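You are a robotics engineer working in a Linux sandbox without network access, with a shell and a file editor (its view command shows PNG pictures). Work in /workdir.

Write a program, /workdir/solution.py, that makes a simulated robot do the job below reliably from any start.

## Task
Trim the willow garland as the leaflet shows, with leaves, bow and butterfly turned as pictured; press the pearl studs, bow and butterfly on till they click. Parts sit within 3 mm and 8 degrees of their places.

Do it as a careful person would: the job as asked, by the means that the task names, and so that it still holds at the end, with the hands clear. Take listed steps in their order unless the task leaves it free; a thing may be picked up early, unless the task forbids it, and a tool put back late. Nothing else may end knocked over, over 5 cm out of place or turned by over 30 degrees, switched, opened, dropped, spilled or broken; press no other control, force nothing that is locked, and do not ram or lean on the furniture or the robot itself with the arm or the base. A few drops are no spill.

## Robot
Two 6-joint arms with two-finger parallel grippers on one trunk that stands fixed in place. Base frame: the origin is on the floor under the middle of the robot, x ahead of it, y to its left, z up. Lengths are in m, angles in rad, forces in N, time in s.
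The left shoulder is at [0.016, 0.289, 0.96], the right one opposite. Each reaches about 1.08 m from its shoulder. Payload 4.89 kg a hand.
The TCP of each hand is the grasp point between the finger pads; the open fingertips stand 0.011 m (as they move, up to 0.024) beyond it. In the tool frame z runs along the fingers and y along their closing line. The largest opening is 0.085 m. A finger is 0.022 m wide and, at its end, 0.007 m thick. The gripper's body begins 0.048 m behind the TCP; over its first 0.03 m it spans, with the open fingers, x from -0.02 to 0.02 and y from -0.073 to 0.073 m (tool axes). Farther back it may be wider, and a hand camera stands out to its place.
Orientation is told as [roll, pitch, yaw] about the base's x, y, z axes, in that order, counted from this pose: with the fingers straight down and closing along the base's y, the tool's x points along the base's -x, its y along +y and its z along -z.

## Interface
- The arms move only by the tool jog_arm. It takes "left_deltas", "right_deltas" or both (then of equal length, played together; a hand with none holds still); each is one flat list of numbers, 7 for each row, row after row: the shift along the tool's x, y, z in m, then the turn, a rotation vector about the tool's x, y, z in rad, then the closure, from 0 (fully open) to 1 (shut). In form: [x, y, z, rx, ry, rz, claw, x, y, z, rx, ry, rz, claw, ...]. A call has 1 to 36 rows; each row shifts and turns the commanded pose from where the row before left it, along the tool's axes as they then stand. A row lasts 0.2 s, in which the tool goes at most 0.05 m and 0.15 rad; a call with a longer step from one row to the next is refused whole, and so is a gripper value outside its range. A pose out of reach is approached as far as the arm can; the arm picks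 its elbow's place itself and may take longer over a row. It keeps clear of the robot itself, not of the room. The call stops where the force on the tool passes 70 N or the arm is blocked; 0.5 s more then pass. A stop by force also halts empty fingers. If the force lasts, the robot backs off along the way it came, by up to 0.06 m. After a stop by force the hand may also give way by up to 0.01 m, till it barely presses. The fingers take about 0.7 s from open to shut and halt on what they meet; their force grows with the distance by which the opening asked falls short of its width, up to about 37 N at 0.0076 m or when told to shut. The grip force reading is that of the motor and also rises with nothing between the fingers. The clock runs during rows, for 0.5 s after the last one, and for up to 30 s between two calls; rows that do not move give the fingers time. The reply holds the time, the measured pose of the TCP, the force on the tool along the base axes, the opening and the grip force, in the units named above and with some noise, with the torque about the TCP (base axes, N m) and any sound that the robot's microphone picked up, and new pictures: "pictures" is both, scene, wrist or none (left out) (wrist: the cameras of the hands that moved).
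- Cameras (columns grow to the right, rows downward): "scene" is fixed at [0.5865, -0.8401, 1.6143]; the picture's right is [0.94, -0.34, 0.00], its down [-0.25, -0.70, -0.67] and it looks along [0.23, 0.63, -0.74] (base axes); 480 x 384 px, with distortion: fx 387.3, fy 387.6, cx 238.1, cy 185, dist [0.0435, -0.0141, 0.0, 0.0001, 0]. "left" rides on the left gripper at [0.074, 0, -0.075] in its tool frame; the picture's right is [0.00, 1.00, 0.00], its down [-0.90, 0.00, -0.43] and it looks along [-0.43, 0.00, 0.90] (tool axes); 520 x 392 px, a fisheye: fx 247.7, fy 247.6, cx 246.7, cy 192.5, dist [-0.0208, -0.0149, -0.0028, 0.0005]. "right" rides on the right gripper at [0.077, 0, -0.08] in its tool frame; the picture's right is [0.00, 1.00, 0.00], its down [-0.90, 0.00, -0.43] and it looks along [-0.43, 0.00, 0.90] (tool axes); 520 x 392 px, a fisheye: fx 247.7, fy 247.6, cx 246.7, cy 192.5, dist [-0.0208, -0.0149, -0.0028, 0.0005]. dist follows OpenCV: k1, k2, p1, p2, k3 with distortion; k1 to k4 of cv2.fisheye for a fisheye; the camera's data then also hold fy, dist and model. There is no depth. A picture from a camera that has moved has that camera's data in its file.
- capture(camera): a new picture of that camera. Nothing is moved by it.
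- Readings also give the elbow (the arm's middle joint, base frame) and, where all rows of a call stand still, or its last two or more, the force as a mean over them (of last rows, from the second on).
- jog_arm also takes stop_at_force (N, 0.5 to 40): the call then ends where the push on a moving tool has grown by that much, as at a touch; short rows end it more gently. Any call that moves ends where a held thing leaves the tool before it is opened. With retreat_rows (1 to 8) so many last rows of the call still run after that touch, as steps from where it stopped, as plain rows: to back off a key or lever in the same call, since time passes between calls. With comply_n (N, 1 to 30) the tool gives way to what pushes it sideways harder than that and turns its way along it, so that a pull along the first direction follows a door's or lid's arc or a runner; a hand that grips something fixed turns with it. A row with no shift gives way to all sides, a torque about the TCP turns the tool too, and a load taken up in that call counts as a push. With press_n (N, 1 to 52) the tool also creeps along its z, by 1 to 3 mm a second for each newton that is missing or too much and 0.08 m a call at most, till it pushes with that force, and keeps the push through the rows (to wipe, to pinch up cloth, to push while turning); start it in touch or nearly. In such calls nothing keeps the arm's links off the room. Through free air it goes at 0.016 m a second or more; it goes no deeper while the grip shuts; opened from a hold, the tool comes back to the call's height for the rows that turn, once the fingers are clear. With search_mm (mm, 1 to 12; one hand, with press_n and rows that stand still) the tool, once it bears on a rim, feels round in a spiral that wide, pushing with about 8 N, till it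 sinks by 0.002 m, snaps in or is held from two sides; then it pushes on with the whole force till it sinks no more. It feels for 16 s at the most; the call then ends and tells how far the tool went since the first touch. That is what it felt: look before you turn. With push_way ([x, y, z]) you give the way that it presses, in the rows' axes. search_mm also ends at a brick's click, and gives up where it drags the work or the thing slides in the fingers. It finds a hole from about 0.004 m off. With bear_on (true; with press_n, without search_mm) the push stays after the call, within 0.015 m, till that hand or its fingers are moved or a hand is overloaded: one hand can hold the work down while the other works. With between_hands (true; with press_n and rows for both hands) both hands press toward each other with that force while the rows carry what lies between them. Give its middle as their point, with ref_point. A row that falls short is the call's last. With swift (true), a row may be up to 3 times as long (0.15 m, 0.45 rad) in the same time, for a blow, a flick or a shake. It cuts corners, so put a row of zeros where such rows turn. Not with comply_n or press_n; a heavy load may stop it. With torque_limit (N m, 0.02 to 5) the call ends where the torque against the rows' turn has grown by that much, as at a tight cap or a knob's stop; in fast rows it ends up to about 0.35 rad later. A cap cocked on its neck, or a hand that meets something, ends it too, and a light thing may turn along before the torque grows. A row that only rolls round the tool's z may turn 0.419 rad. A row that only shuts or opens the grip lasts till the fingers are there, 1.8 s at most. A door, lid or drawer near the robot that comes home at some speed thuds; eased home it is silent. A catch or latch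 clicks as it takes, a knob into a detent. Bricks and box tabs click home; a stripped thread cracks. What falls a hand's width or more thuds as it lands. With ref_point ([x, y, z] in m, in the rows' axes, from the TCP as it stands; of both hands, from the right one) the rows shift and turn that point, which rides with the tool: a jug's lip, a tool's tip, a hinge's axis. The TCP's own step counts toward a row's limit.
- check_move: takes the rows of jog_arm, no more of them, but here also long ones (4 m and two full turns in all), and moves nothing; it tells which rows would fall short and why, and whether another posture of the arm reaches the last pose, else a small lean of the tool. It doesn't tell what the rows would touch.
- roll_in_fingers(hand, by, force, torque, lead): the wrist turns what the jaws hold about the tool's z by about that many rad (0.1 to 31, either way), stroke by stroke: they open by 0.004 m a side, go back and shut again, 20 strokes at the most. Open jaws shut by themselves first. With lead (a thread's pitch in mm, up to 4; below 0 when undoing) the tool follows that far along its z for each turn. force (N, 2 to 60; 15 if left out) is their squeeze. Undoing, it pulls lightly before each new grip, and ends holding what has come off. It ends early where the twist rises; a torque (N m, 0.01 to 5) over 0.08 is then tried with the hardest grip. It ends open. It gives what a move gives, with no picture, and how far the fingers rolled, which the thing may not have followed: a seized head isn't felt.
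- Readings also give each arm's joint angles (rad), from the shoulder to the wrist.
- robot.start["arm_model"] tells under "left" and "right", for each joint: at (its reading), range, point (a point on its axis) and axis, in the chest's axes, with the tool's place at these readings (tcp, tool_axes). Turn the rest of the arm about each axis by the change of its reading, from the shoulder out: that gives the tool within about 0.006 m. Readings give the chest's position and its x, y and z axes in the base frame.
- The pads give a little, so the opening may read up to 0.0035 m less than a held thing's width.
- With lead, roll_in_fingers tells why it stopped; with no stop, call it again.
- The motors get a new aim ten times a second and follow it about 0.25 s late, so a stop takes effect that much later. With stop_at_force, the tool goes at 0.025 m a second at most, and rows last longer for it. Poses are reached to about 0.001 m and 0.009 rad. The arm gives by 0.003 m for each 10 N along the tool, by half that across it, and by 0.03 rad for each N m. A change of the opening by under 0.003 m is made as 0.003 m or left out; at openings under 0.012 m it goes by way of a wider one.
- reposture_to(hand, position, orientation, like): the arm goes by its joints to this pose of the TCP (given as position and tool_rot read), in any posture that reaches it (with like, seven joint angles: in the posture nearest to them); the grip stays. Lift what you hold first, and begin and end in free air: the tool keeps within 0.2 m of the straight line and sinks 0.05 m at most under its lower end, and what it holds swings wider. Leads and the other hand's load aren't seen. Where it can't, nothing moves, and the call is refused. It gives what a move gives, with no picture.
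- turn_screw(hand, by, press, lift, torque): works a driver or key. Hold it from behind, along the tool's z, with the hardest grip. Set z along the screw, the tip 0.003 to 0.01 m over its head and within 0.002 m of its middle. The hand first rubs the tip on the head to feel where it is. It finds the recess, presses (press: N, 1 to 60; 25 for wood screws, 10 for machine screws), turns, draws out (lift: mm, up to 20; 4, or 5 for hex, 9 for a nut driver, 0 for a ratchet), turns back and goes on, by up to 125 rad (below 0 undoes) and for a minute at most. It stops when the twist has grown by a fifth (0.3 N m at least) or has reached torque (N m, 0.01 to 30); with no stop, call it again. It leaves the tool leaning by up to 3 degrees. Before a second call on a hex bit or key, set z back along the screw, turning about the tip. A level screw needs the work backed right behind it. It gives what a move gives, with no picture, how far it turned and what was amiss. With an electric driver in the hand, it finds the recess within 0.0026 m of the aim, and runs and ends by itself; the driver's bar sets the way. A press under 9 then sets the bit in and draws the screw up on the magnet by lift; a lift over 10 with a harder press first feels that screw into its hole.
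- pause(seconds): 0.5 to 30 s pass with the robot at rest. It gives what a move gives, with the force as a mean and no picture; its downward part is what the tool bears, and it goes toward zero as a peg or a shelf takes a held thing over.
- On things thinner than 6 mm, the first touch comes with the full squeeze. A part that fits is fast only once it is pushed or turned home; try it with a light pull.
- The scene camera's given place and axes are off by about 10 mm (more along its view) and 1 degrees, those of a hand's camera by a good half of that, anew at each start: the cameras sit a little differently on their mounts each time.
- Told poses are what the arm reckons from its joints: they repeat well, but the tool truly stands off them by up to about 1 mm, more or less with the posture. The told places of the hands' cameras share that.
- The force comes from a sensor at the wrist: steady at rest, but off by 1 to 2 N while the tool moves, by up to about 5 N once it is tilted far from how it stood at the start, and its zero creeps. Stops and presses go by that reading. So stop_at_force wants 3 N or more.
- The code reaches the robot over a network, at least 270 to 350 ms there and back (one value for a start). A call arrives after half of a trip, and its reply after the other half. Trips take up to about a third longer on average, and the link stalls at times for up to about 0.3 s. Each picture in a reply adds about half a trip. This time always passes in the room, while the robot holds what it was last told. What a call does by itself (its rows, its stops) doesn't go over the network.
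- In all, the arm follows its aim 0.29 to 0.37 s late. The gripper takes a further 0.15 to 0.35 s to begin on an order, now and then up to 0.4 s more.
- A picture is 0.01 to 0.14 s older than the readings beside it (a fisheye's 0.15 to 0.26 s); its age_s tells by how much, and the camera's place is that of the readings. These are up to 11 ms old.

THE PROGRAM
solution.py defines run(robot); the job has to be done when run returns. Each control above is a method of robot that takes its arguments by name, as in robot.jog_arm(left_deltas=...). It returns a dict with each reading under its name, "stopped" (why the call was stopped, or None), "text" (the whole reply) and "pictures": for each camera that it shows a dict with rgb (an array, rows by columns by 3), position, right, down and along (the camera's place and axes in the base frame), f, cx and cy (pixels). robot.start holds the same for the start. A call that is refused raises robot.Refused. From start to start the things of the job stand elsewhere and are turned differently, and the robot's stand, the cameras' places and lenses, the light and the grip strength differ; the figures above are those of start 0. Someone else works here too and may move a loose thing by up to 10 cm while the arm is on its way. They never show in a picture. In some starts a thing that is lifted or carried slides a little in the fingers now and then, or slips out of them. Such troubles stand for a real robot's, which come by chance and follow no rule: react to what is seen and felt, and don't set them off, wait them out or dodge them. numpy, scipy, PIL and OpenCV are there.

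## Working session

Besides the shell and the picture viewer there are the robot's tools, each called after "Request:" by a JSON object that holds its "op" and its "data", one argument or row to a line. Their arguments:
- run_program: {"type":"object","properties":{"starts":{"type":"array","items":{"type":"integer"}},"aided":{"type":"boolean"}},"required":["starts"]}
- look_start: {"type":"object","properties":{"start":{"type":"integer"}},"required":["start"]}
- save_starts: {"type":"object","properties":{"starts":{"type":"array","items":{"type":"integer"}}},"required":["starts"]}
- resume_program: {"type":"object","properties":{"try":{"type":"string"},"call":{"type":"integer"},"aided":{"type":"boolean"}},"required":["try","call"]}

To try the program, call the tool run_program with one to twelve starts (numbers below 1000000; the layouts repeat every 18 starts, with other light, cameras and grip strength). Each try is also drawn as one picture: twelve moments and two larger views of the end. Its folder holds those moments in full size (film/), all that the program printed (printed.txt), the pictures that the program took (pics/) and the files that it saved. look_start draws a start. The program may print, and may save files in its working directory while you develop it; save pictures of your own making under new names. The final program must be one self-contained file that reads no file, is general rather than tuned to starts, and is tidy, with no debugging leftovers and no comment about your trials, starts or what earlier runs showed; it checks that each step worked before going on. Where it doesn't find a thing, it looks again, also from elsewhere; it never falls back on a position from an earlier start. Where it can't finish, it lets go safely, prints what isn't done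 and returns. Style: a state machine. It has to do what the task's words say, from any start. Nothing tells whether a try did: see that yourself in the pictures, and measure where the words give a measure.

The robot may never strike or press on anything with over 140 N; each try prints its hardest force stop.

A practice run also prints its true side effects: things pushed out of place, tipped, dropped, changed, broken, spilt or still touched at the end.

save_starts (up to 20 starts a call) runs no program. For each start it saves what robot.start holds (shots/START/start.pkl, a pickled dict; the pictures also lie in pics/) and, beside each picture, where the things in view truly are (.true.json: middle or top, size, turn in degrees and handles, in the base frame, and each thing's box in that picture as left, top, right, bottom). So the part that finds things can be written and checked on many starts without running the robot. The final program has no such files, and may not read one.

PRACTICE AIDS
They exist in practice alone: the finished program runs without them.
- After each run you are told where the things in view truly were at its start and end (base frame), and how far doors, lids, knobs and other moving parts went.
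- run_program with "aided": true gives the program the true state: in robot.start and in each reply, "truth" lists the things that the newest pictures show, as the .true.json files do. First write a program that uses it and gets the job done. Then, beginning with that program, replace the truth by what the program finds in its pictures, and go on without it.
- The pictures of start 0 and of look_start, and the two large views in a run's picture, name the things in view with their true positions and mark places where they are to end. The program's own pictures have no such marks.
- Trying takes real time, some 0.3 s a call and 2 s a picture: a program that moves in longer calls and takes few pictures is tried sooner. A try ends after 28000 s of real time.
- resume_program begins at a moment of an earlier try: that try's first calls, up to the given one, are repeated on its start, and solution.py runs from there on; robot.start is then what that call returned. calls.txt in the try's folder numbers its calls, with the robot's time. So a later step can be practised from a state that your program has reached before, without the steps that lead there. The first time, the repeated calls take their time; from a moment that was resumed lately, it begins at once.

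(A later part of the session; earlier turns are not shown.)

```bash
cd /workdir; cat src/g_job.py
```

```text
# ---------------------------------------------------------------- the job

# Camera places (x, y) from which the ring is sought.
RING_LOOKOUTS = ((0.72, 0.08), (0.64, 0.0), (0.78, 0.2), (0.6, 0.25), (0.8, -0.05), (0.5, 0.1))
# Views of the whole ring: yaw, tilt, distance, and angle off the camera's axis.
CALIBRATION_VIEWS = ((0, 0.3, 0.23, 0), (1.3, 0.3, 0.23, 0), (2.3, -0.2, 0.21, -0.1), (0, -0.15, 0.21, -0.05),
                     (-2.3, -0.2, 0.21, -0.1), (-1.3, 0.2, 0.22, -0.05))
INSPECTION_VIEWS = ((0, 0.3, 0.24, 0), (0, 0.05, 0.24, -0.2))
# Rounds of camera places from which parts are sought: ahead of the ring, beside it, over the table, and tilt.
SURVEYS = ([(-0.15, y, 0.29, 0.0) for y in (0.04, 0.24, 0.44)] + [(0.0, y, 0.29, 0.15) for y in (0.44, 0.24, 0.04)],
           [(-0.19, y, 0.24, 0.1) for y in (-0.02, 0.12, 0.26, 0.4, 0.54)]
           + [(-0.05, y, 0.24, 0.0) for y in (0.54, 0.4, 0.26, 0.12, -0.02)]
           + [(0.07, y, 0.27, 0.2) for y in (0.05, 0.2, 0.35, 0.5)])
# Camera places from which one part is sought: ahead of where it was, beside it, and over the table.
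SEARCH_VIEWS = ((-0.06, -0.08, 0.25), (-0.13, 0.0, 0.26), (-0.06, 0.08, 0.25), (0.0, 0.0, 0.24))
NEEDED = collections.Counter(kind for parts in STEPS for kind in parts.values())
SHOULDER = 0.0213              # where the pegs get thicker, over their discs
EMPTY = 2 * MM                 # the opening under which shut fingers have nothing in them
ALLOWED_TURN = 8               # degrees by which a part may be off in the end
STEERING_PLAY = 0.085          # the angle by which a leaf lags behind pads that do not squeeze it
MOST_SETBACKS = 12             # in a row, with no part put on
MOST_TASKS = 90                # in the whole job


class Job:
    """The state machine: each state is a method that does one thing and returns the next state."""

    def __init__(self, robot):
        self.refusal = robot.Refused
        self.arms = [Arm(robot, "right"), Arm(robot, "left")]
        self.arm = self.arms[1]
        self.garland, self.parts = Garland(), []
        self.planner = Planner(self.arms, self.garland, self.parts)
        self.seat_heights = {}
        self.rest_height = max(arm.tool.p[2] for arm in self.arms)
        self.task = self.held = self.width = self.trouble = None
        self.setbacks = self.surveys = self.tasks = 0
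        self.thumbed, self.flaws = set(), {}

    def step(self, state):
        """Runs a state, and deals with a halted or refused move, or a fit that breaks down, in it."""
        try:
            return state()
        except (Halted, self.refusal, ValueError, cv2.error) as reason:
            if state in (self.give_up, self.finish):
                return self.report
            if self.held and (not self.holding() or self.threaded()):
                return self.lost
            return self.setback(f"the step was broken off ({reason})", self.back_off, 4)

    def run(self):
        state = self.find_ring
        while state:
            state = self.step(state)

    # ------------------------------------------------------------ helpers

    @property
    def travel_height(self):
        return self.garland.table + TRAVEL_HEIGHT if self.garland.pose else self.rest_height

    def go(self, pose):
        self.arm.move(*self.arm.route(pose, self.travel_height))

    def look_from(self, pose):
        return self.arm.look(*self.arm.route(pose, self.travel_height))

    def look_round(self, ways):
        """Takes views of the whole ring, from a little farther off after each setback."""
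        arm, middle = self.arm, self.garland.pose.p
        arm.asked, bearing = FULLY_OPEN, arm.posture(Pose(middle, attitude(0)))[0]
        return [self.look_from(arm.aimed_at(middle, bearing + yaw, tilt, distance + 0.01 * self.setbacks, aside))
                for yaw, tilt, distance, aside in ways]

    def rise(self):
        self.arm.move(self.arm.aim.at_height(max(self.travel_height, self.arm.aim.p[2])))

    def park(self):
        self.go(Pose(np.r_[PARKING * [1, self.arm.side], self.rest_height], attitude(0)))

    def use(self, arm):
        """Makes an arm the working one, with the other out of its way."""
        if arm is not self.arm:
            self.park()
            self.arm = arm
        if arm in self.seat_heights:
            self.garland.pose = self.garland.pose.at_height(self.seat_heights[arm])

    def setback(self, trouble, state, weight=1):
        """Notes what went wrong and goes on with a state, unless that has happened too often."""
        print("Setback:", trouble)
        self.trouble = trouble
        self.setbacks += weight
        return state if self.setbacks <= MOST_SETBACKS else self.give_up

    def wanted(self):
        """The first unfinished step, and the parts that it still wants by seat."""
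        for step, parts in enumerate(STEPS):
            wanted = {seat: kind for seat, kind in parts.items() if kind not in self.garland.stacks[seat]}
            if wanted:
                return step, wanted
        return None, {}

    def missing(self):
        """How many parts of each kind are neither on the ring nor known on the table."""
        known = itertools.chain(*self.garland.stacks, (part.sort for part in self.parts))
        return NEEDED - collections.Counter(known)

    def enlist(self, found):
        """Adds to the known parts, keeping of each kind the likeliest, as many as are needed."""
        fresh = [part for part in found if not any(part.matches(known, 12 * MM) for known in self.parts)]
        ranked = sorted(self.parts + fresh, key=lambda part: -part.likeness)
        self.parts.clear()
        for part in ranked:
            if self.missing()[part.sort]:
                self.parts.append(part)
        self.planner.table_points += [part.pose.p for part in fresh if part.likeness > 0.8 and not part.views]

    def goal(self):
        """Where the task's part is to be."""
        task = self.task
        if task.seat is None:
            return task.place
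        return self.garland.place_for(task.part.kind, task.seat) @ Pose.flat([0, 0, 0], math.radians(task.spin))

    def askew(self, part, seat, slack=None):
        """Whether a part on a seat is turned by more than some degrees; less is asked after repeated setbacks."""
        error = wrap(math.degrees(part.pose.yaw - seat_on(self.garland.pose, seat).yaw), part.kind.period or 360)
        return part.kind.pointed and abs(error) > (slack or (5 if self.setbacks < 4 else ALLOWED_TURN - 1))

    def note_flaw(self, part, seat, flaw=None):
        """Keeps for the report what is amiss with a part on a seat, if anything."""
        self.flaws[seat, part.kind] = "is turned wrongly" if self.askew(part, seat, ALLOWED_TURN) else flaw

    def take_on(self, task):
        self.task = task
        self.use(task.arm)
        self.arm.clicked = False

    def on_peg(self, height):
        """A height over the disc of the task's seat, counted from the goal instead."""
        return self.garland.pose.p[2] + height - self.goal().p[2]

    def peg_tip(self):
        return self.on_peg(seat_model(self.task.seat, ()).height)

    def threaded(self):
        """Whether the held part may be on its peg, so that raising it would lift the ring."""
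        return (self.task.seat is not None and self.height() < self.peg_tip()
                and length(((self.arm.tool @ self.held).p - self.goal().p)[:2]) < 10 * MM)

    def tool_for(self, above):
        """The tool's pose that has the held part so far above its goal."""
        return self.goal().shifted(UP * above) @ self.held.inverse()

    def height(self):
        """How far the held part is above its goal."""
        return (self.arm.tool @ self.held).p[2] - self.goal().p[2]

    def holding(self):
        return abs(self.arm.opening - self.width) < 2.5 * MM

    def let_go(self):
        self.arm.grip(self.task.hold.width * MM + 9 * MM)
        self.held = None

    def measure_held(self, view):
        """Measures the part in the fingers, then hides it in the view; tells whether it was seen."""
        kind, tool = self.task.part.kind, self.arm.tool
        part = in_hand(view, kind, tool, tool @ self.held)
        if part.likeness > 0.5:
            self.held = tool.inverse() @ part.pose
        view.hide([(tool @ self.held).place(kind.model.hull)], 4)
        return part.likeness > 0.5

    # ------------------------------------------------------------ states: looking

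    def find_ring(self):
        for arm in self.arms:
            self.use(arm)
            for x, y in RING_LOOKOUTS:
                view = self.look_from(arm.camera_at([x, y * arm.side, self.rest_height + 0.04]))
                self.garland.pose = self.garland.discover(view)
                if self.garland.pose:
                    return self.calibrate
        self.trouble = "the ring was not found"
        return self.give_up

    def calibrate(self):
        """Finds how the working arm's camera truly sits, from views all round the ring."""
        arm, views = self.arm, self.look_round(CALIBRATION_VIEWS)
        found = calibrated(self.garland, views)
        if found is None:
            self.garland.pose = next(filter(None, map(self.garland.discover, views[::-1])), self.garland.pose)
            return self.setback("the views of the ring disagree", self.calibrate)
        arm.mount, self.garland.pose = found
        self.garland.home, self.seat_heights[arm] = self.garland.pose.p, self.garland.pose.p[2]
        self.planner.table_points += [seat_on(self.garland.pose, seat).p for seat in range(8)]
        self.enlist(standing(self.scan(SURVEYS[0]), KINDS, self.garland))
        waiting = [other for other in self.arms if other not in self.seat_heights]
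        if waiting:
            self.use(waiting[0])
        return self.calibrate if waiting else self.choose

    def scan(self, places):
        """Takes views of the working arm's side of the table."""
        arm, ring = self.arm, self.garland.pose
        arm.asked = FULLY_OPEN
        views = [self.look_from(arm.camera_at(ring.place([x, y * arm.side, z - SEAT_HEIGHT]), ring.yaw, tilt))
                 for x, y, z, tilt in places]
        self.planner.table_views += views
        return views

    def seek_out(self, views, kind):
        """Enlists the missing parts of a kind that some views show, however they lie."""
        found = sought(views, kind, self.garland, self.parts, self.missing()[kind])
        self.enlist(found)
        return found

    def survey(self):
        """Looks the whole table over again for what is missing; once work has begun, that may have fallen."""
        self.surveys += 1
        for arm in sorted(self.arms, key=lambda arm: arm is not self.arm):
            if self.missing():
                self.use(arm)
                views = self.scan(SURVEYS[self.surveys % len(SURVEYS)])
                for kind in self.missing() if self.task else ():
                    self.seek_out(views, kind)
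                self.enlist(standing(views, self.missing(), self.garland))
        return self.choose

    def search_near(self):
        """Looks for the task's part round where it was last known."""
        arm, part = self.arm, self.task.part
        if part in self.parts:
            self.parts.remove(part)
        arm.asked = FULLY_OPEN
        middle = np.r_[part.pose.p[:2], self.garland.table]
        bearing = arm.posture(Pose(middle, attitude(0)))[0]
        views = [self.look_from(arm.camera_at(middle + turn(UP * bearing) @ offset, bearing, 0.1))
                 for offset in SEARCH_VIEWS]
        self.planner.table_views += views
        seats = {view: len(self.garland.in_sight(view, self.garland.pose)) for view in views}
        best = max(views, key=seats.get)
        ring_lost = not self.garland.follow(best) and seats[best] > 3
        for found in self.seek_out(views, part.sort):
            found.shifted = part.shifted and not found.views
        if ring_lost:
            return self.setback("the ring is not where it was", self.refind_ring)
        return self.survey if self.missing()[part.sort] else self.choose

    def choose(self):
        step, wanted = self.wanted()
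        if not wanted:
            return self.inspect
        if self.missing() and not self.surveys:
            return self.survey
        self.tasks += 1
        if self.tasks > MOST_TASKS:
            self.trouble = "the job is not getting on"
            return self.give_up
        fetch = self.planner.fetching()
        if fetch:
            self.garland.home = self.garland.pose.p + fetch.shift
        task = fetch or self.planner.next_task(step, wanted, self.arm)
        if task is None:
            self.parts[:] = [part for part in self.parts if part.sort not in wanted.values()]
            names = " or ".join(dict.fromkeys(kind.name for kind in wanted.values()))
            return self.setback(f"no {names} was found within reach", self.survey, 4)
        self.take_on(task)
        if isinstance(task, Slide):
            return self.slide_ring
        if task.seat is not None and self.garland.bears(task.part, task.seat):
            return self.judge if task.part.views else self.verify
        return self.approach

    # ------------------------------------------------------------ states: taking a part

    def approach(self):
        """Goes over the part and measures it."""
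        task, part = self.task, self.task.part
        self.arm.asked = min(task.hold.width * MM + SPARE_OPENING, FULLY_OPEN)
        view = self.look_from((part.pose @ task.grasp).at_height(self.travel_height))
        if part.views:
            found = measured([view], part.kind, part.pose)
            found = found if found.likeness > 0.45 else None
        else:
            found = recognised(view, part.kind, part.pose, 15 * MM, part.kind.like_enough - 0.05)
        if found is None:
            return self.setback(f"the {part.kind.name} is not where it was", self.search_near)
        moved = length(part.pose.twist_to(found.pose) * [1, 1, 1, 0, 0, 0.03]) > 7 * MM
        part.pose = found.pose
        return self.setback(f"the {part.kind.name} has moved", self.choose) if moved else self.descend

    def descend(self):
        """Brings the open fingers down round the part, and checks that it stands between them."""
        arm, part = self.arm, self.task.part
        above, pose = arm.view, part.pose @ self.task.grasp
        before = pose.shifted(0.024 * part.pose.R[:, 2])
        arm.move(arm.within_reach(before.at_height(max(before.p[2], arm.aim.p[2] - 0.02))), before)
        if arm.feel(pose, 4 * MM, 5.0) or arm.tool.p[2] - pose.p[2] < 2.5 * MM:
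            found = measured([above, arm.look()], part.kind, part.pose)
            if (found.likeness > 0.3 or not part.kind.shows_in_shade) and found.matches(part, 3 * MM):
                part.pose = found.pose
                return self.close
        return self.missed("did not come down round")

    def missed(self, how):
        self.planner.misses.append(self.task.part.pose @ self.task.grasp)
        self.rise()
        return self.setback(f"the fingers {how} the {self.task.part.kind.name}", self.search_near, 2)

    def close(self):
        arm, task = self.arm, self.task
        pose = task.part.pose @ task.grasp
        if length((pose.p - arm.tool.p)[:2]) > 1.5 * MM or pose.p[2] < arm.tool.p[2] - 1.2 * MM:
            arm.move(pose.shifted(UP * 3 * MM), pose, step=3 * MM)
        arm.grip(0.0)
        self.width = task.hold.width * MM
        if not self.holding():
            arm.grip(task.hold.width * MM + SPARE_OPENING)
            return self.missed("did not close on")
        held = arm.tool.inverse() @ task.part.pose
        self.held = Pose(held.p * [1, 0, 1], held.R)
        return self.set_down if task.seat is None else self.carry

    def slide_ring(self):
        """Takes hold of the willow and slides the ring: into reach, or off a part that lies too close to it."""
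        arm, task, garland = self.arm, self.task, self.garland
        arm.asked = opening = WILLOW_HOLD.width * MM + SPARE_OPENING
        garland.follow(self.look_from((garland.pose @ task.grasp).at_height(self.travel_height)))
        pose = garland.pose @ task.grasp
        arm.move(pose.shifted(UP * 0.04))
        if arm.feel(pose, 4 * MM, 5.0):
            try:
                arm.grip(0.0)
                if arm.opening > WILLOW_RADIUS:
                    arm.feel(pose.shifted(task.shift), 4 * MM, 20.0)
            finally:
                arm.grip(opening)
            garland.pose = garland.pose.shifted((arm.tool.p - pose.p) * [1, 1, 0])
        else:
            self.planner.misses.append(pose)
        self.rise()
        return self.setback("the ring had to be slid aside", self.search_near)

    def lost(self):
        """The part has left the pads: it has fallen, or it is caught somewhere in the hand."""
        part, threaded, caught = self.task.part, self.threaded(), self.arm.opening > EMPTY
        if caught and not threaded:
            self.held, self.width = self.task.grasp.inverse(), self.arm.opening
            return self.setback(f"the {part.kind.name} has shifted off the pads", self.put_back)
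        part.pose, self.held = self.arm.tool @ self.held, None
        if caught:
            self.let_go()
        self.rise()
        return self.setback(f"the {part.kind.name} slipped out", self.verify if threaded else self.search_near)

    def back_off(self):
        """Withdraws the arm from where it was halted."""
        if self.task:
            self.planner.misses.append(self.tool_for(0.0) if self.held else self.task.part.pose @ self.task.grasp)
        self.park()
        if len(self.seat_heights) < len(self.arms):
            return self.find_ring
        return self.put_back if self.held else self.choose

    def put_back(self):
        """Takes the held part back to where it was."""
        self.task.seat, self.task.place = None, self.task.part.pose
        if not self.arm.reaches(self.tool_for(0.03)):
            self.held = self.task.grasp.inverse()
        return self.set_down

    def set_down(self):
        """Puts the held part in its place on the table."""
        part = self.task.part
        self.go(self.tool_for(15 * MM))
        if self.holding():
            self.arm.feel(self.tool_for(-1.5 * MM))
        if not self.holding():
            return self.lost
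        part.pose, part.shifted = self.goal(), True
        self.let_go()
        self.rise()
        if part.views:
            return self.setback(f"the {part.kind.name} had to be set straight", self.search_near)
        return self.search_near if self.setbacks else self.choose

    # ------------------------------------------------------------ states: putting it on

    def lookout(self):
        """The pose near the seat from which the camera sees the ring best, past the held part."""
        arm, above = self.arm, self.tool_for(0.0).at_height(self.travel_height)
        frame = turn(UP * (self.goal().yaw + math.radians(self.task.yaw)))
        body = self.held.place(self.task.part.kind.model.hull)

        def worth(pose):
            seats = self.garland.in_sight(arm.outlook(pose, [body]), self.garland.pose)
            return min(len(seats), 5) + 1.5 * (self.task.seat in seats) - 15 * length(pose.p - above.p)

        poses = [above.shifted(frame @ [ahead, aside, 0]) for ahead in (0, 0.03, 0.06, -0.04, -0.08)
                 for aside in (0, 0.04, -0.04)]
        inside = [pose for pose in poses if length((pose.p - self.garland.pose.p)[:2]) < RING_RADIUS + 0.04]
        return max(filter(arm.reaches, inside), key=worth, default=above)

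    def carry(self):
        """Brings the part over the ring and measures both."""
        view = self.look_from(self.lookout())
        if not self.holding():
            return self.lost
        seen = self.measure_held(view)
        if not self.garland.follow(view, self.task.seat):
            return self.setback("the ring is not where it was", self.refind_ring)
        slide = self.task.grasp @ self.held
        if seen and slide.lean < 0.2 and length(slide.p) < 8 * MM:
            if slide.lean < 0.09 and not self.arm.reaches(self.tool_for(0.03)):
                self.held = self.task.grasp.inverse() @ Pose.flat(slide.p, slide.yaw)
            if self.arm.reaches(self.tool_for(0.03)):
                return self.thread
            self.planner.misses.append(self.goal() @ self.task.grasp)
        return self.setback(f"the {self.task.part.kind.name} cannot be put on as it is held", self.put_back)

    def refind_ring(self):
        """Looks for the ring from farther off; its home goes with it, since someone else has moved it."""
        arm, garland, ring = self.arm, self.garland, self.garland.pose
        for yaw, aside in itertools.product((0.0, 0.8, -0.8), (-0.4, -0.1)):
            view = self.look_from(arm.aimed_at(ring.p, ring.yaw + yaw, 0.0, 0.28 + 0.005 * self.setbacks, aside))
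            if self.held:
                view.hide([(arm.tool @ self.held).place(self.task.part.kind.model.hull)], 4)
            garland.pose = (garland.discover(view) or ring).at_height(ring.p[2])
            if garland.follow(view):
                break
        garland.home = garland.home + garland.pose.p - ring.p
        return self.carry if self.held else self.choose

    def thread(self):
        """Lowers the part over its peg, feeling for the hole where it bears on the peg's tip or shoulder."""
        arm, kind, tip = self.arm, self.task.part.kind, self.peg_tip()
        past = (tip if kind.snaps else self.on_peg(SHOULDER)) - 3 * MM
        self.go(self.tool_for(tip + 12 * MM))
        if self.holding():
            arm.settle(self.tool_for(tip + 4 * MM))
            arm.feel(self.tool_for(3.5 * MM if kind.snaps else -0.5 * MM))
        pushes = 0
        while self.holding() and self.height() > past and pushes < 5:
            arm.press(8, **{"search_mm": 4} if pushes % 2 else {})
            pushes += 1
        if not self.holding():
            return self.lost
        if self.height() > tip - 2 * MM:
            self.rise()
            return self.setback(f"the {kind.name} did not go over its peg", self.carry)
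        return self.straighten if kind.pointed and (kind.snaps or pushes > 1) else self.seat

    def straighten(self):
        """Turns the part on its peg while it is still loose, since it may have rolled in the fingers."""
        arm = self.arm
        for _ in range(3):
            self.measure_held(arm.look())
            part = arm.tool @ self.held
            error = wrap(self.goal().yaw - part.yaw)
            if abs(error) < 0.035 or arm.clicked:
                break
            straight = Pose(part.p, turn(UP * error) @ part.R) @ self.held.inverse()
            arm.move(straight.shifted(UP * 2.5 * MM), straight, step=2.5 * MM)
        return self.seat

    def seat(self):
        """Presses the part till it clicks, if it is one that does, and lets go."""
        arm, kind = self.arm, self.task.part.kind
        for force in (5, 16, 25, 32) if kind.snaps else ():
            if self.holding() and not arm.clicked:
                arm.press(force)
        self.task.part.pose, self.task.part.views = self.goal(), None
        self.let_go()
        return self.verify

    def thumb(self):
        """Presses on the part's top with the shut fingertips; hard only on one that is there to be snapped on."""
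        arm, task, kind = self.arm, self.task, self.task.part.kind
        top = self.goal().shifted(UP * kind.model.height) @ grasp(SHUT_TIPS, task.yaw, task.tilt)
        self.rise()
        arm.grip(0.0)
        self.go(top.shifted(UP * (self.peg_tip() + 5 * MM)))
        arm.press(5)
        if arm.tool.p[2] > top.p[2] - 2 * MM:
            self.thumbed.add((task.seat, kind))
            for force in (25, 40) if kind.snaps else ():
                if not arm.clicked:
                    arm.press(force)
        self.rise()
        arm.grip(task.hold.width * MM + SPARE_OPENING)
        return self.verify

    def verify(self):
        """Checks from above that the part is on its seat."""
        arm, task, part = self.arm, self.task, self.task.part
        view = self.look_from((self.goal() @ task.grasp).at_height(self.travel_height))
        self.garland.follow(view, without=task.seat)
        part.pose = self.goal()
        found = recognised(view, part.kind, part.pose, 4 * MM, 0.5)
        if found and found.matches(part, 3 * MM):
            part.pose = found.pose
        elif not arm.clicked:
            return self.setback(f"the {part.kind.name} was not seen on its seat", self.search_near)
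        return self.judge

    def judge(self):
        """Decides what a part that is on its peg still needs; one that has clicked can no longer be turned."""
        task, kind = self.task, self.task.part.kind
        if self.askew(task.part, task.seat) and not self.arm.clicked:
            return self.setback(f"the {kind.name} is turned wrongly", self.align)
        high = task.part.pose.p[2] > self.goal().p[2] + 3 * MM
        if (high or kind.snaps) and not self.arm.clicked and (task.seat, kind) not in self.thumbed:
            return self.setback(f"the {kind.name} is not home", self.thumb)
        self.note_flaw(task.part, task.seat, kind.snaps and not self.arm.clicked and "has not clicked")
        self.garland.stacks[task.seat] += (kind,)
        self.parts.remove(task.part)
        self.setbacks = 0
        return self.choose

    def align(self):
        """Turns the part on its peg; a leaf's tip would slip out of a squeeze, so that is only steered."""
        arm, task, part = self.arm, self.task, self.task.part
        pose, twist = part.pose @ task.grasp, part.pose.twist_to(self.goal()) * [0, 0, 0, 1, 1, 1]
        twist[5] += 0.0 if task.hold.firm else math.copysign(STEERING_PLAY, twist[5])
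        arm.asked = task.hold.width * MM + SPARE_OPENING
        self.go(pose.shifted(UP * 0.024))
        if arm.feel(pose, 4 * MM, 5.0) or arm.tool.p[2] - pose.p[2] < 2.5 * MM:
            try:
                arm.grip(0.0 if task.hold.firm else task.hold.width * MM)
                if arm.opening > EMPTY:
                    arm.move(*[part.pose.moved(twist * k / 6) @ task.grasp for k in range(1, 7)], torque_limit=0.3)
            finally:
                self.let_go()
        self.rise()
        return self.inspect if part.kind in self.garland.stacks[task.seat] else self.verify

    def inspect(self):
        """Checks on the finished garland that no leaf pair has been turned since it was put on."""
        views = self.look_round(INSPECTION_VIEWS)
        if not any([self.garland.follow(view) for view in views]):
            return self.setback("the ring is not where it was", self.refind_ring, 2)
        leaves = {seat: covered(views, LEAF, seat, self.garland) for seat in STEPS[step_of(LEAF)]}
        leaves = {seat: leaf for seat, leaf in leaves.items() if leaf.likeness > 0.6}
        for seat, leaf in leaves.items():
            self.note_flaw(leaf, seat)
        task = cheapest(self.planner.adjusting(leaf, seat) for seat, leaf in leaves.items() if self.askew(leaf, seat))
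        if task is None or length(self.garland.pose.p - self.garland.home) > FARTHEST_SLIDE:
            return self.finish
        self.take_on(task)
        return self.setback(f"the leaf pair on seat {task.seat} has been turned", self.align, 2)

    # ------------------------------------------------------------ states: ending

    def give_up(self):
        """Lets go of what is held: on its peg if it is there, or else on the table."""
        print("Giving up:", self.trouble)
        if self.held and not self.threaded():
            self.put_back()
            self.go(self.tool_for(15 * MM))
            self.arm.feel(self.tool_for(-1.5 * MM))
        if self.held:
            self.let_go()
        return self.finish

    def finish(self):
        self.park()
        return self.report

    def report(self):
        self.flaws.update(dict.fromkeys(self.garland.lacking(), "is missing"))
        undone = [f"the {kind.name} on seat {seat} {flaw}" for (seat, kind), flaw in self.flaws.items() if flaw]
        print("Not done: " + ", ".join(undone) if undone else "The garland is trimmed.")


def run(robot):
    Job(robot).run()
```

```bash
cd /workdir; cat src/d_arm.py; sed -n 1,140p runs/028_start2027/calls.txt | cut -c1-220
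```

```text
# ---------------------------------------------------------------- the arms

FULLY_OPEN = 0.085
WRIST_TO_TCP, WRIST_AHEAD, WRIST_ASIDE = 0.242, 0.1, 0.134
LONGEST_STRETCH, WIDEST_ROLL = 0.81, 2.88
PARKING = np.array([0.44, 0.46])       # of the left hand; the right one's is opposite
STEEP = 0.55                           # the hand's lean from which on it is only taken up over the goal


class Halted(Exception):
    """A move through free air was stopped, or fell short."""


def finger_reach(opening):
    """How far the fingertips stand beyond the TCP."""
    return MM * float(np.interp(opening / MM, [0, 20, 40, 60, 85], [23.8, 24, 22.6, 18.7, 10.9]))


def hand_blocks(opening):
    """The pads, their backs, the linkages and the body, each as eight corners in the tool frame."""
    gap, tip = opening / 2 / MM, finger_reach(opening) / MM
    wide = 45 + gap / 1.5
    ends = (((11, gap, gap + 7, tip), (11, gap, gap + 7, tip - 37.5)),
            ((7.5, gap + 7, gap + 14, tip - 6), (7.5, gap + 7, gap + 14, tip - 37.5)),
            ((13.5, gap, min(gap + 40, wide), tip - 37), (20, 5, wide, -48)),
            ((20, 0, wide, -48), (35, 0, wide, -78)))
    return [MM * np.array([[x, side * y, z] for half, inner, outer, z in block
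                           for x in (-half, half) for y in (inner, outer)])
            for block in ends for side in (1, -1)]


CAMERA_BLOCK = MM * np.array([[x, y, z] for z in (-60, -110) for x in (35, 100) for y in (-25, 25)])
WRIST_BLOCK = MM * np.array([[x, y, z] for z, half in ((-90, 38), (-280, 62))
                             for x in (-half, half) for y in (-half, half)])


@functools.cache
def hand_points(opening, width):
    """Points spread through the hand, its camera, the wrist, and the pads once shut to a width; in the tool frame."""
    z, x, y = (np.linspace([1, 0], [0, 1], count) for count in (4, 5, 6))
    weights = np.einsum("ai,bj,ck->abcijk", z, x, y).reshape(-1, 8)
    blocks = (*hand_blocks(opening), *hand_blocks(width)[:2], CAMERA_BLOCK, WRIST_BLOCK)
    return np.concatenate([weights @ block for block in blocks])


def attitude(yaw, tilt=0.0):
    """Tool axes: at yaw 0 the camera is on the robot's side; tilt swings the fingertips away from it."""
    return turn(UP * yaw) @ turn([0.0, -tilt, 0.0]) @ FINGERS_DOWN


def slant(pose):
    """How far the fingers lean from straight down."""
    return math.acos(min(1.0, -pose.R[2, 2]))


def unslanted(pose):
    """The pose, or the fingers straight down in its place if it is steep."""
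    return Pose(pose.p, attitude(math.atan2(-pose.R[0, 1], pose.R[1, 1]))) if slant(pose) > STEEP else pose


class Arm:
    """One arm with its hand camera; aim is the pose that it was last told to take."""

    def __init__(self, robot, name):
        self.robot, self.name = robot, name
        self.side = 1 if name == "left" else -1
        self.base = np.add(robot.start["chest position"], robot.start["arm_model"][name]["point"][0])
        self.offset = np.zeros(3)
        self.clicked = False
        self.note(robot.start)
        self.aim = self.tool
        self.asked = FULLY_OPEN
        picture = robot.start["pictures"][name]
        self.lens = Lens(picture)
        self.view = View(picture, self.lens)
        self.bracket = self.tool.inverse() @ self.view.told
        self.mount, self.gains = Pose.flat([0, 0, 0]), None

    def note(self, reply):
        angles = reply[self.name + "_tool_rot"]
        self.tool = Pose(reply[self.name + "_position"] + self.offset,
                         Rotation.from_euler("xyz", angles).as_matrix() @ FINGERS_DOWN)
        self.opening = reply[self.name + "_gripper_width"]
        self.clicked |= bool(re.search(r"heard:.*(snap|click)", reply.get("text", "")))
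        self.reply = reply

    def posture(self, pose):
        """At a pose: the heading of the arm's plane, the wrist's roll against it, and the forearm's end in it."""
        wrist = pose.p - WRIST_TO_TCP * pose.R[:, 2] - self.base
        bearing = math.atan2(wrist[1], wrist[0]) + self.side * math.asin(min(1.0, WRIST_ASIDE / length(wrist[:2])))
        across = heading(bearing + math.pi / 2)
        ahead = unit(np.cross(pose.R[:, 2], across))
        roll = math.atan2(-ahead @ pose.R[:, 1], -ahead @ pose.R[:, 0])
        joint = wrist - WRIST_AHEAD * ahead
        return bearing, roll, joint - across * (across @ joint)

    def strain(self, pose):
        """How awkward a pose is; infinite if it is out of reach, near the parked arm or has the forearm low."""
        bearing, roll, joint = self.posture(pose)
        stretch, sideways = length(joint), abs(pose.R[:, 2] @ heading(bearing + math.pi / 2))
        other_hand = PARKING * [1, -self.side]
        room = min(length((pose.p - back * pose.R[:, 2])[:2] - other_hand) for back in (0, WRIST_TO_TCP))
        if (abs(roll) > WIDEST_ROLL or stretch > LONGEST_STRETCH or sideways > 0.85
                or room < 0.3 or -self.side * bearing > 0.75 or (self.base + joint - pose.p)[2] < 0.1):
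            return math.inf
        return 2.3 * slant(pose) + 0.1 * roll ** 2 + 20 * max(0.0, stretch - 0.79)

    def reaches(self, pose):
        return self.strain(pose) < math.inf

    def within_reach(self, pose):
        """The pose, drawn towards the arm's base as far as needed."""
        inward = unit((self.base - pose.p) * [1, 1, 0])
        for _ in range(60):
            if length(self.posture(pose)[2]) < LONGEST_STRETCH:
                break
            pose = pose.shifted(5 * MM * inward)
        return pose

    def route(self, goal, height):
        """Poses that lead up to a safe height, across and down to the goal, within the wrist's range."""
        first, last = (pose.at_height(max(pose.p[2], height)) for pose in (self.aim, goal))
        start, end = unslanted(first), unslanted(last)
        swing = sum(self.posture(end)[:2]) - sum(self.posture(start)[:2])
        rest = Pose(start.p, turn(UP * swing) @ start.R).twist_to(end)
        count = max(1, math.ceil(max(length(rest[:3]) / 0.045, (abs(swing) + length(rest[3:])) / 0.135)))
        across = [Pose(start.p, turn(UP * swing * share) @ start.R).moved(rest * share)
                  for share in np.arange(count + 1) / count]
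        if length(first.twist_to(last) * [1, 1, 1, 0.1, 0.1, 0.1]) < 0.02:
            across = []
        return [self.within_reach(pose) for pose in (first, *across, last)] + [goal]

    def rows(self, goals, step):
        rows, here = [], self.aim
        for goal in goals:
            twist = here.twist_to(goal)
            count = math.ceil(max(length(twist[:3]) / step, length(twist[3:]) / 0.14) - 1e-6)
            for _ in range(count):
                there = here.moved(twist / count)
                change = here.inverse() @ there
                rows.append([*change.p, *turn_vector(change.R)])
                here = there
        return rows

    def play(self, rows, **options):
        """Runs rows and tells whether nothing stopped them; only a pressing or feeling hand may be stopped."""
        claw = 1.0 - self.asked / FULLY_OPEN
        flat = [float(number) for row in rows for number in (*row, claw)]
        self.note(self.robot.jog_arm(**{self.name + "_deltas": flat}, **options))
        for row in rows:
            self.aim = self.aim @ Pose(np.array(row[:3]), turn(row[3:]))
        stopped, short = self.reply["stopped"], length(self.aim.p - self.tool.p)
        pressing, feeling = "press_n" in options, "stop_at_force" in options or "torque_limit" in options
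        if stopped or pressing or short > 3 * MM:
            self.aim = self.tool
        if not pressing and (not feeling if stopped else short > 15 * MM):
            raise Halted(stopped or "the pose is out of reach")
        return not stopped

    def move(self, *goals, step=0.047, still=0, **options):
        """Goes through the goals, then stands still for some rows; tells whether nothing stopped it."""
        rows = self.rows(goals, step)
        rows += [[0.0] * 6] * (still if rows else max(still, 1))
        while len(rows) > 36:
            self.play(rows[:30])
            rows = rows[30:]
        return self.play(rows, **options)

    def settle(self, goal):
        """Comes down to the goal from just above it, making up for what the arm stood off its aim."""
        self.aim = Pose(self.tool.p, self.aim.R)
        return self.move(goal, step=3 * MM, still=1)

    def feel(self, goal, step=2.5 * MM, force=4.0):
        """Goes straight to the goal, or till it touches something; tells whether the way was free."""
        start = self.aim
        if self.move(goal, step=max(step, length(goal.p - start.p) / 30), stop_at_force=force):
            return True
        way = unit(goal.p - start.p)
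        self.aim = Pose(start.p + way * (way @ (self.tool.p - start.p)), goal.R)
        return False

    def press(self, force, **options):
        """Pushes straight down; a hard push is eased off again."""
        for push in (force, 4) if force > 10 else (force,):
            self.move(still=5, press_n=push, push_way=(-self.aim.R[2]).tolist(), **options)

    def grip(self, opening):
        self.asked = min(max(opening, 0.0), FULLY_OPEN)
        self.move(still=2)

    def look(self, *goals):
        """Goes through the goals and returns the hand camera's view from the last."""
        self.move(*goals, still=3, pictures="wrist")
        picture = self.reply["pictures"].get(self.name) or self.robot.capture(camera=self.name)["pictures"][self.name]
        if self.gains is None:
            self.gains = white_balance(picture["rgb"])
        self.view = View(picture, self.lens, self.mount, self.gains)
        tool = self.view.told @ self.bracket.inverse()
        self.offset = self.offset + tool.p - self.tool.p
        self.aim = self.tool = tool
        self.view.hide([tool.place(block) for block in hand_blocks(self.opening)], 2)
        return self.view

    def outlook(self, pose, bodies):
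        """What the camera would have before it at a pose, with some bodies (tool frame) in the hand."""
        view = copy.copy(self.view)
        view.camera, view.hidden = pose @ self.bracket @ self.mount, ~self.lens.usable
        view.hide([pose.place(body) for body in (*hand_blocks(self.opening), *bodies)], 4)
        return view

    def camera_at(self, point, yaw=0.0, tilt=0.0):
        R = attitude(yaw, tilt)
        return self.within_reach(Pose(point - R @ self.bracket.p, R))

    def aimed_at(self, point, yaw, tilt, distance, aside=0.0):
        """The pose from which the camera sees a point at a distance, aside (rad) from its axis."""
        sight = attitude(yaw, tilt) @ self.bracket.R @ [0.0, math.sin(aside), math.cos(aside)]
        return self.camera_at(point - distance * sight, yaw, tilt)
1 2.5 s jog_arm
2 5.8 s jog_arm
3 8.8 s jog_arm
4 12.6 s jog_arm
5 16.7 s jog_arm
6 22.1 s jog_arm
7 27.5 s jog_arm
8 31.4 s jog_arm
9 37.8 s jog_arm
10 40.5 s jog_arm
11 43.3 s jog_arm
12 45.9 s jog_arm
13 48.6 s jog_arm
14 51.4 s jog_arm
15 81.3 s jog_arm
16 85.8 s jog_arm
17 89.5 s jog_arm
18 93.6 s jog_arm
19 98.9 s jog_arm
20 104.2 s jog_arm
21 108.2 s jog_arm
22 115.3 s jog_arm
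23 118.0 s jog_arm
24 120.7 s jog_arm
25 123.2 s jog_arm
26 126.0 s jog_arm
27 128.8 s jog_arm
28 152.6 s jog_arm
29 154.6 s jog_arm
30 156.8 s jog_arm
31 158.3 s jog_arm
32 160.0 s jog_arm
33 163.8 s jog_arm
34 166.1 s jog_arm
35 168.4 s jog_arm
36 170.7 s jog_arm
37 186.5 s jog_arm
38 191.5 s jog_arm
39 193.4 s jog_arm
40 195.6 s jog_arm
41 197.1 s jog_arm
42 199.3 s jog_arm
43 202.7 s jog_arm
44 206.4 s jog_arm
45 208.2 s jog_arm
46 211.9 s jog_arm
47 213.7 s jog_arm
48 216.1 s jog_arm
49 221.4 s jog_arm
50 223.4 s jog_arm
51 225.6 s jog_arm
52 227.2 s jog_arm
53 229.6 s jog_arm
54 233.2 s jog_arm
55 236.1 s jog_arm
56 237.9 s jog_arm
57 240.2 s jog_arm
58 242.1 s jog_arm
59 243.7 s jog_arm
60 245.7 s jog_arm
61 250.8 s jog_arm
62 252.8 s jog_arm
63 254.9 s jog_arm
64 256.5 s jog_arm
65 258.9 s jog_arm
66 261.9 s jog_arm
67 265.4 s jog_arm
68 267.1 s jog_arm
69 270.9 s jog_arm
70 272.7 s jog_arm
71 274.9 s jog_arm
72 278.9 s jog_arm
73 282.5 s jog_arm
74 284.4 s jog_arm
75 286.6 s jog_arm
76 288.1 s jog_arm
77 290.9 s jog_arm
78 294.7 s jog_arm
79 298.4 s jog_arm
80 300.2 s jog_arm
81 304.0 s jog_arm
82 305.7 s jog_arm
83 307.9 s jog_arm
84 312.3 s jog_arm
85 314.1 s jog_arm
86 316.3 s jog_arm
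87 317.9 s jog_arm
88 320.3 s jog_arm
89 324.2 s jog_arm
90 327.0 s jog_arm
91 328.7 s jog_arm
92 332.5 s jog_arm
93 334.3 s jog_arm
94 336.5 s jog_arm
95 341.4 s jog_arm
96 345.5 s jog_arm
97 347.2 s jog_arm
98 349.4 s jog_arm
99 351.0 s jog_arm
100 353.1 s jog_arm
101 356.8 s jog_arm
102 360.3 s jog_arm
103 362.2 s jog_arm
104 366.2 s jog_arm
105 367.8 s jog_arm
106 370.0 s jog_arm
107 375.4 s jog_arm
108 377.3 s jog_arm
109 379.5 s jog_arm
110 381.1 s jog_arm
111 383.8 s jog_arm
112 387.9 s jog_arm
113 390.7 s jog_arm
114 392.5 s jog_arm
115 395.5 s jog_arm
116 397.3 s jog_arm
117 399.4 s jog_arm
118 403.1 s jog_arm
119 405.1 s jog_arm
120 407.3 s jog_arm
121 408.8 s jog_arm
122 411.8 s jog_arm
123 415.1 s jog_arm
124 418.2 s jog_arm
125 420.0 s jog_arm
126 423.0 s jog_arm
127 424.8 s jog_arm
128 427.1 s jog_arm
129 430.9 s jog_arm
130 432.7 s jog_arm
131 434.9 s jog_arm
132 436.4 s jog_arm
133 439.4 s jog_arm
134 442.2 s jog_arm
135 444.7 s jog_arm
136 446.9 s jog_arm
137 448.5 s jog_arm
138 452.0 s jog_arm
139 453.9 s jog_arm
140 456.1 s jog_arm
```

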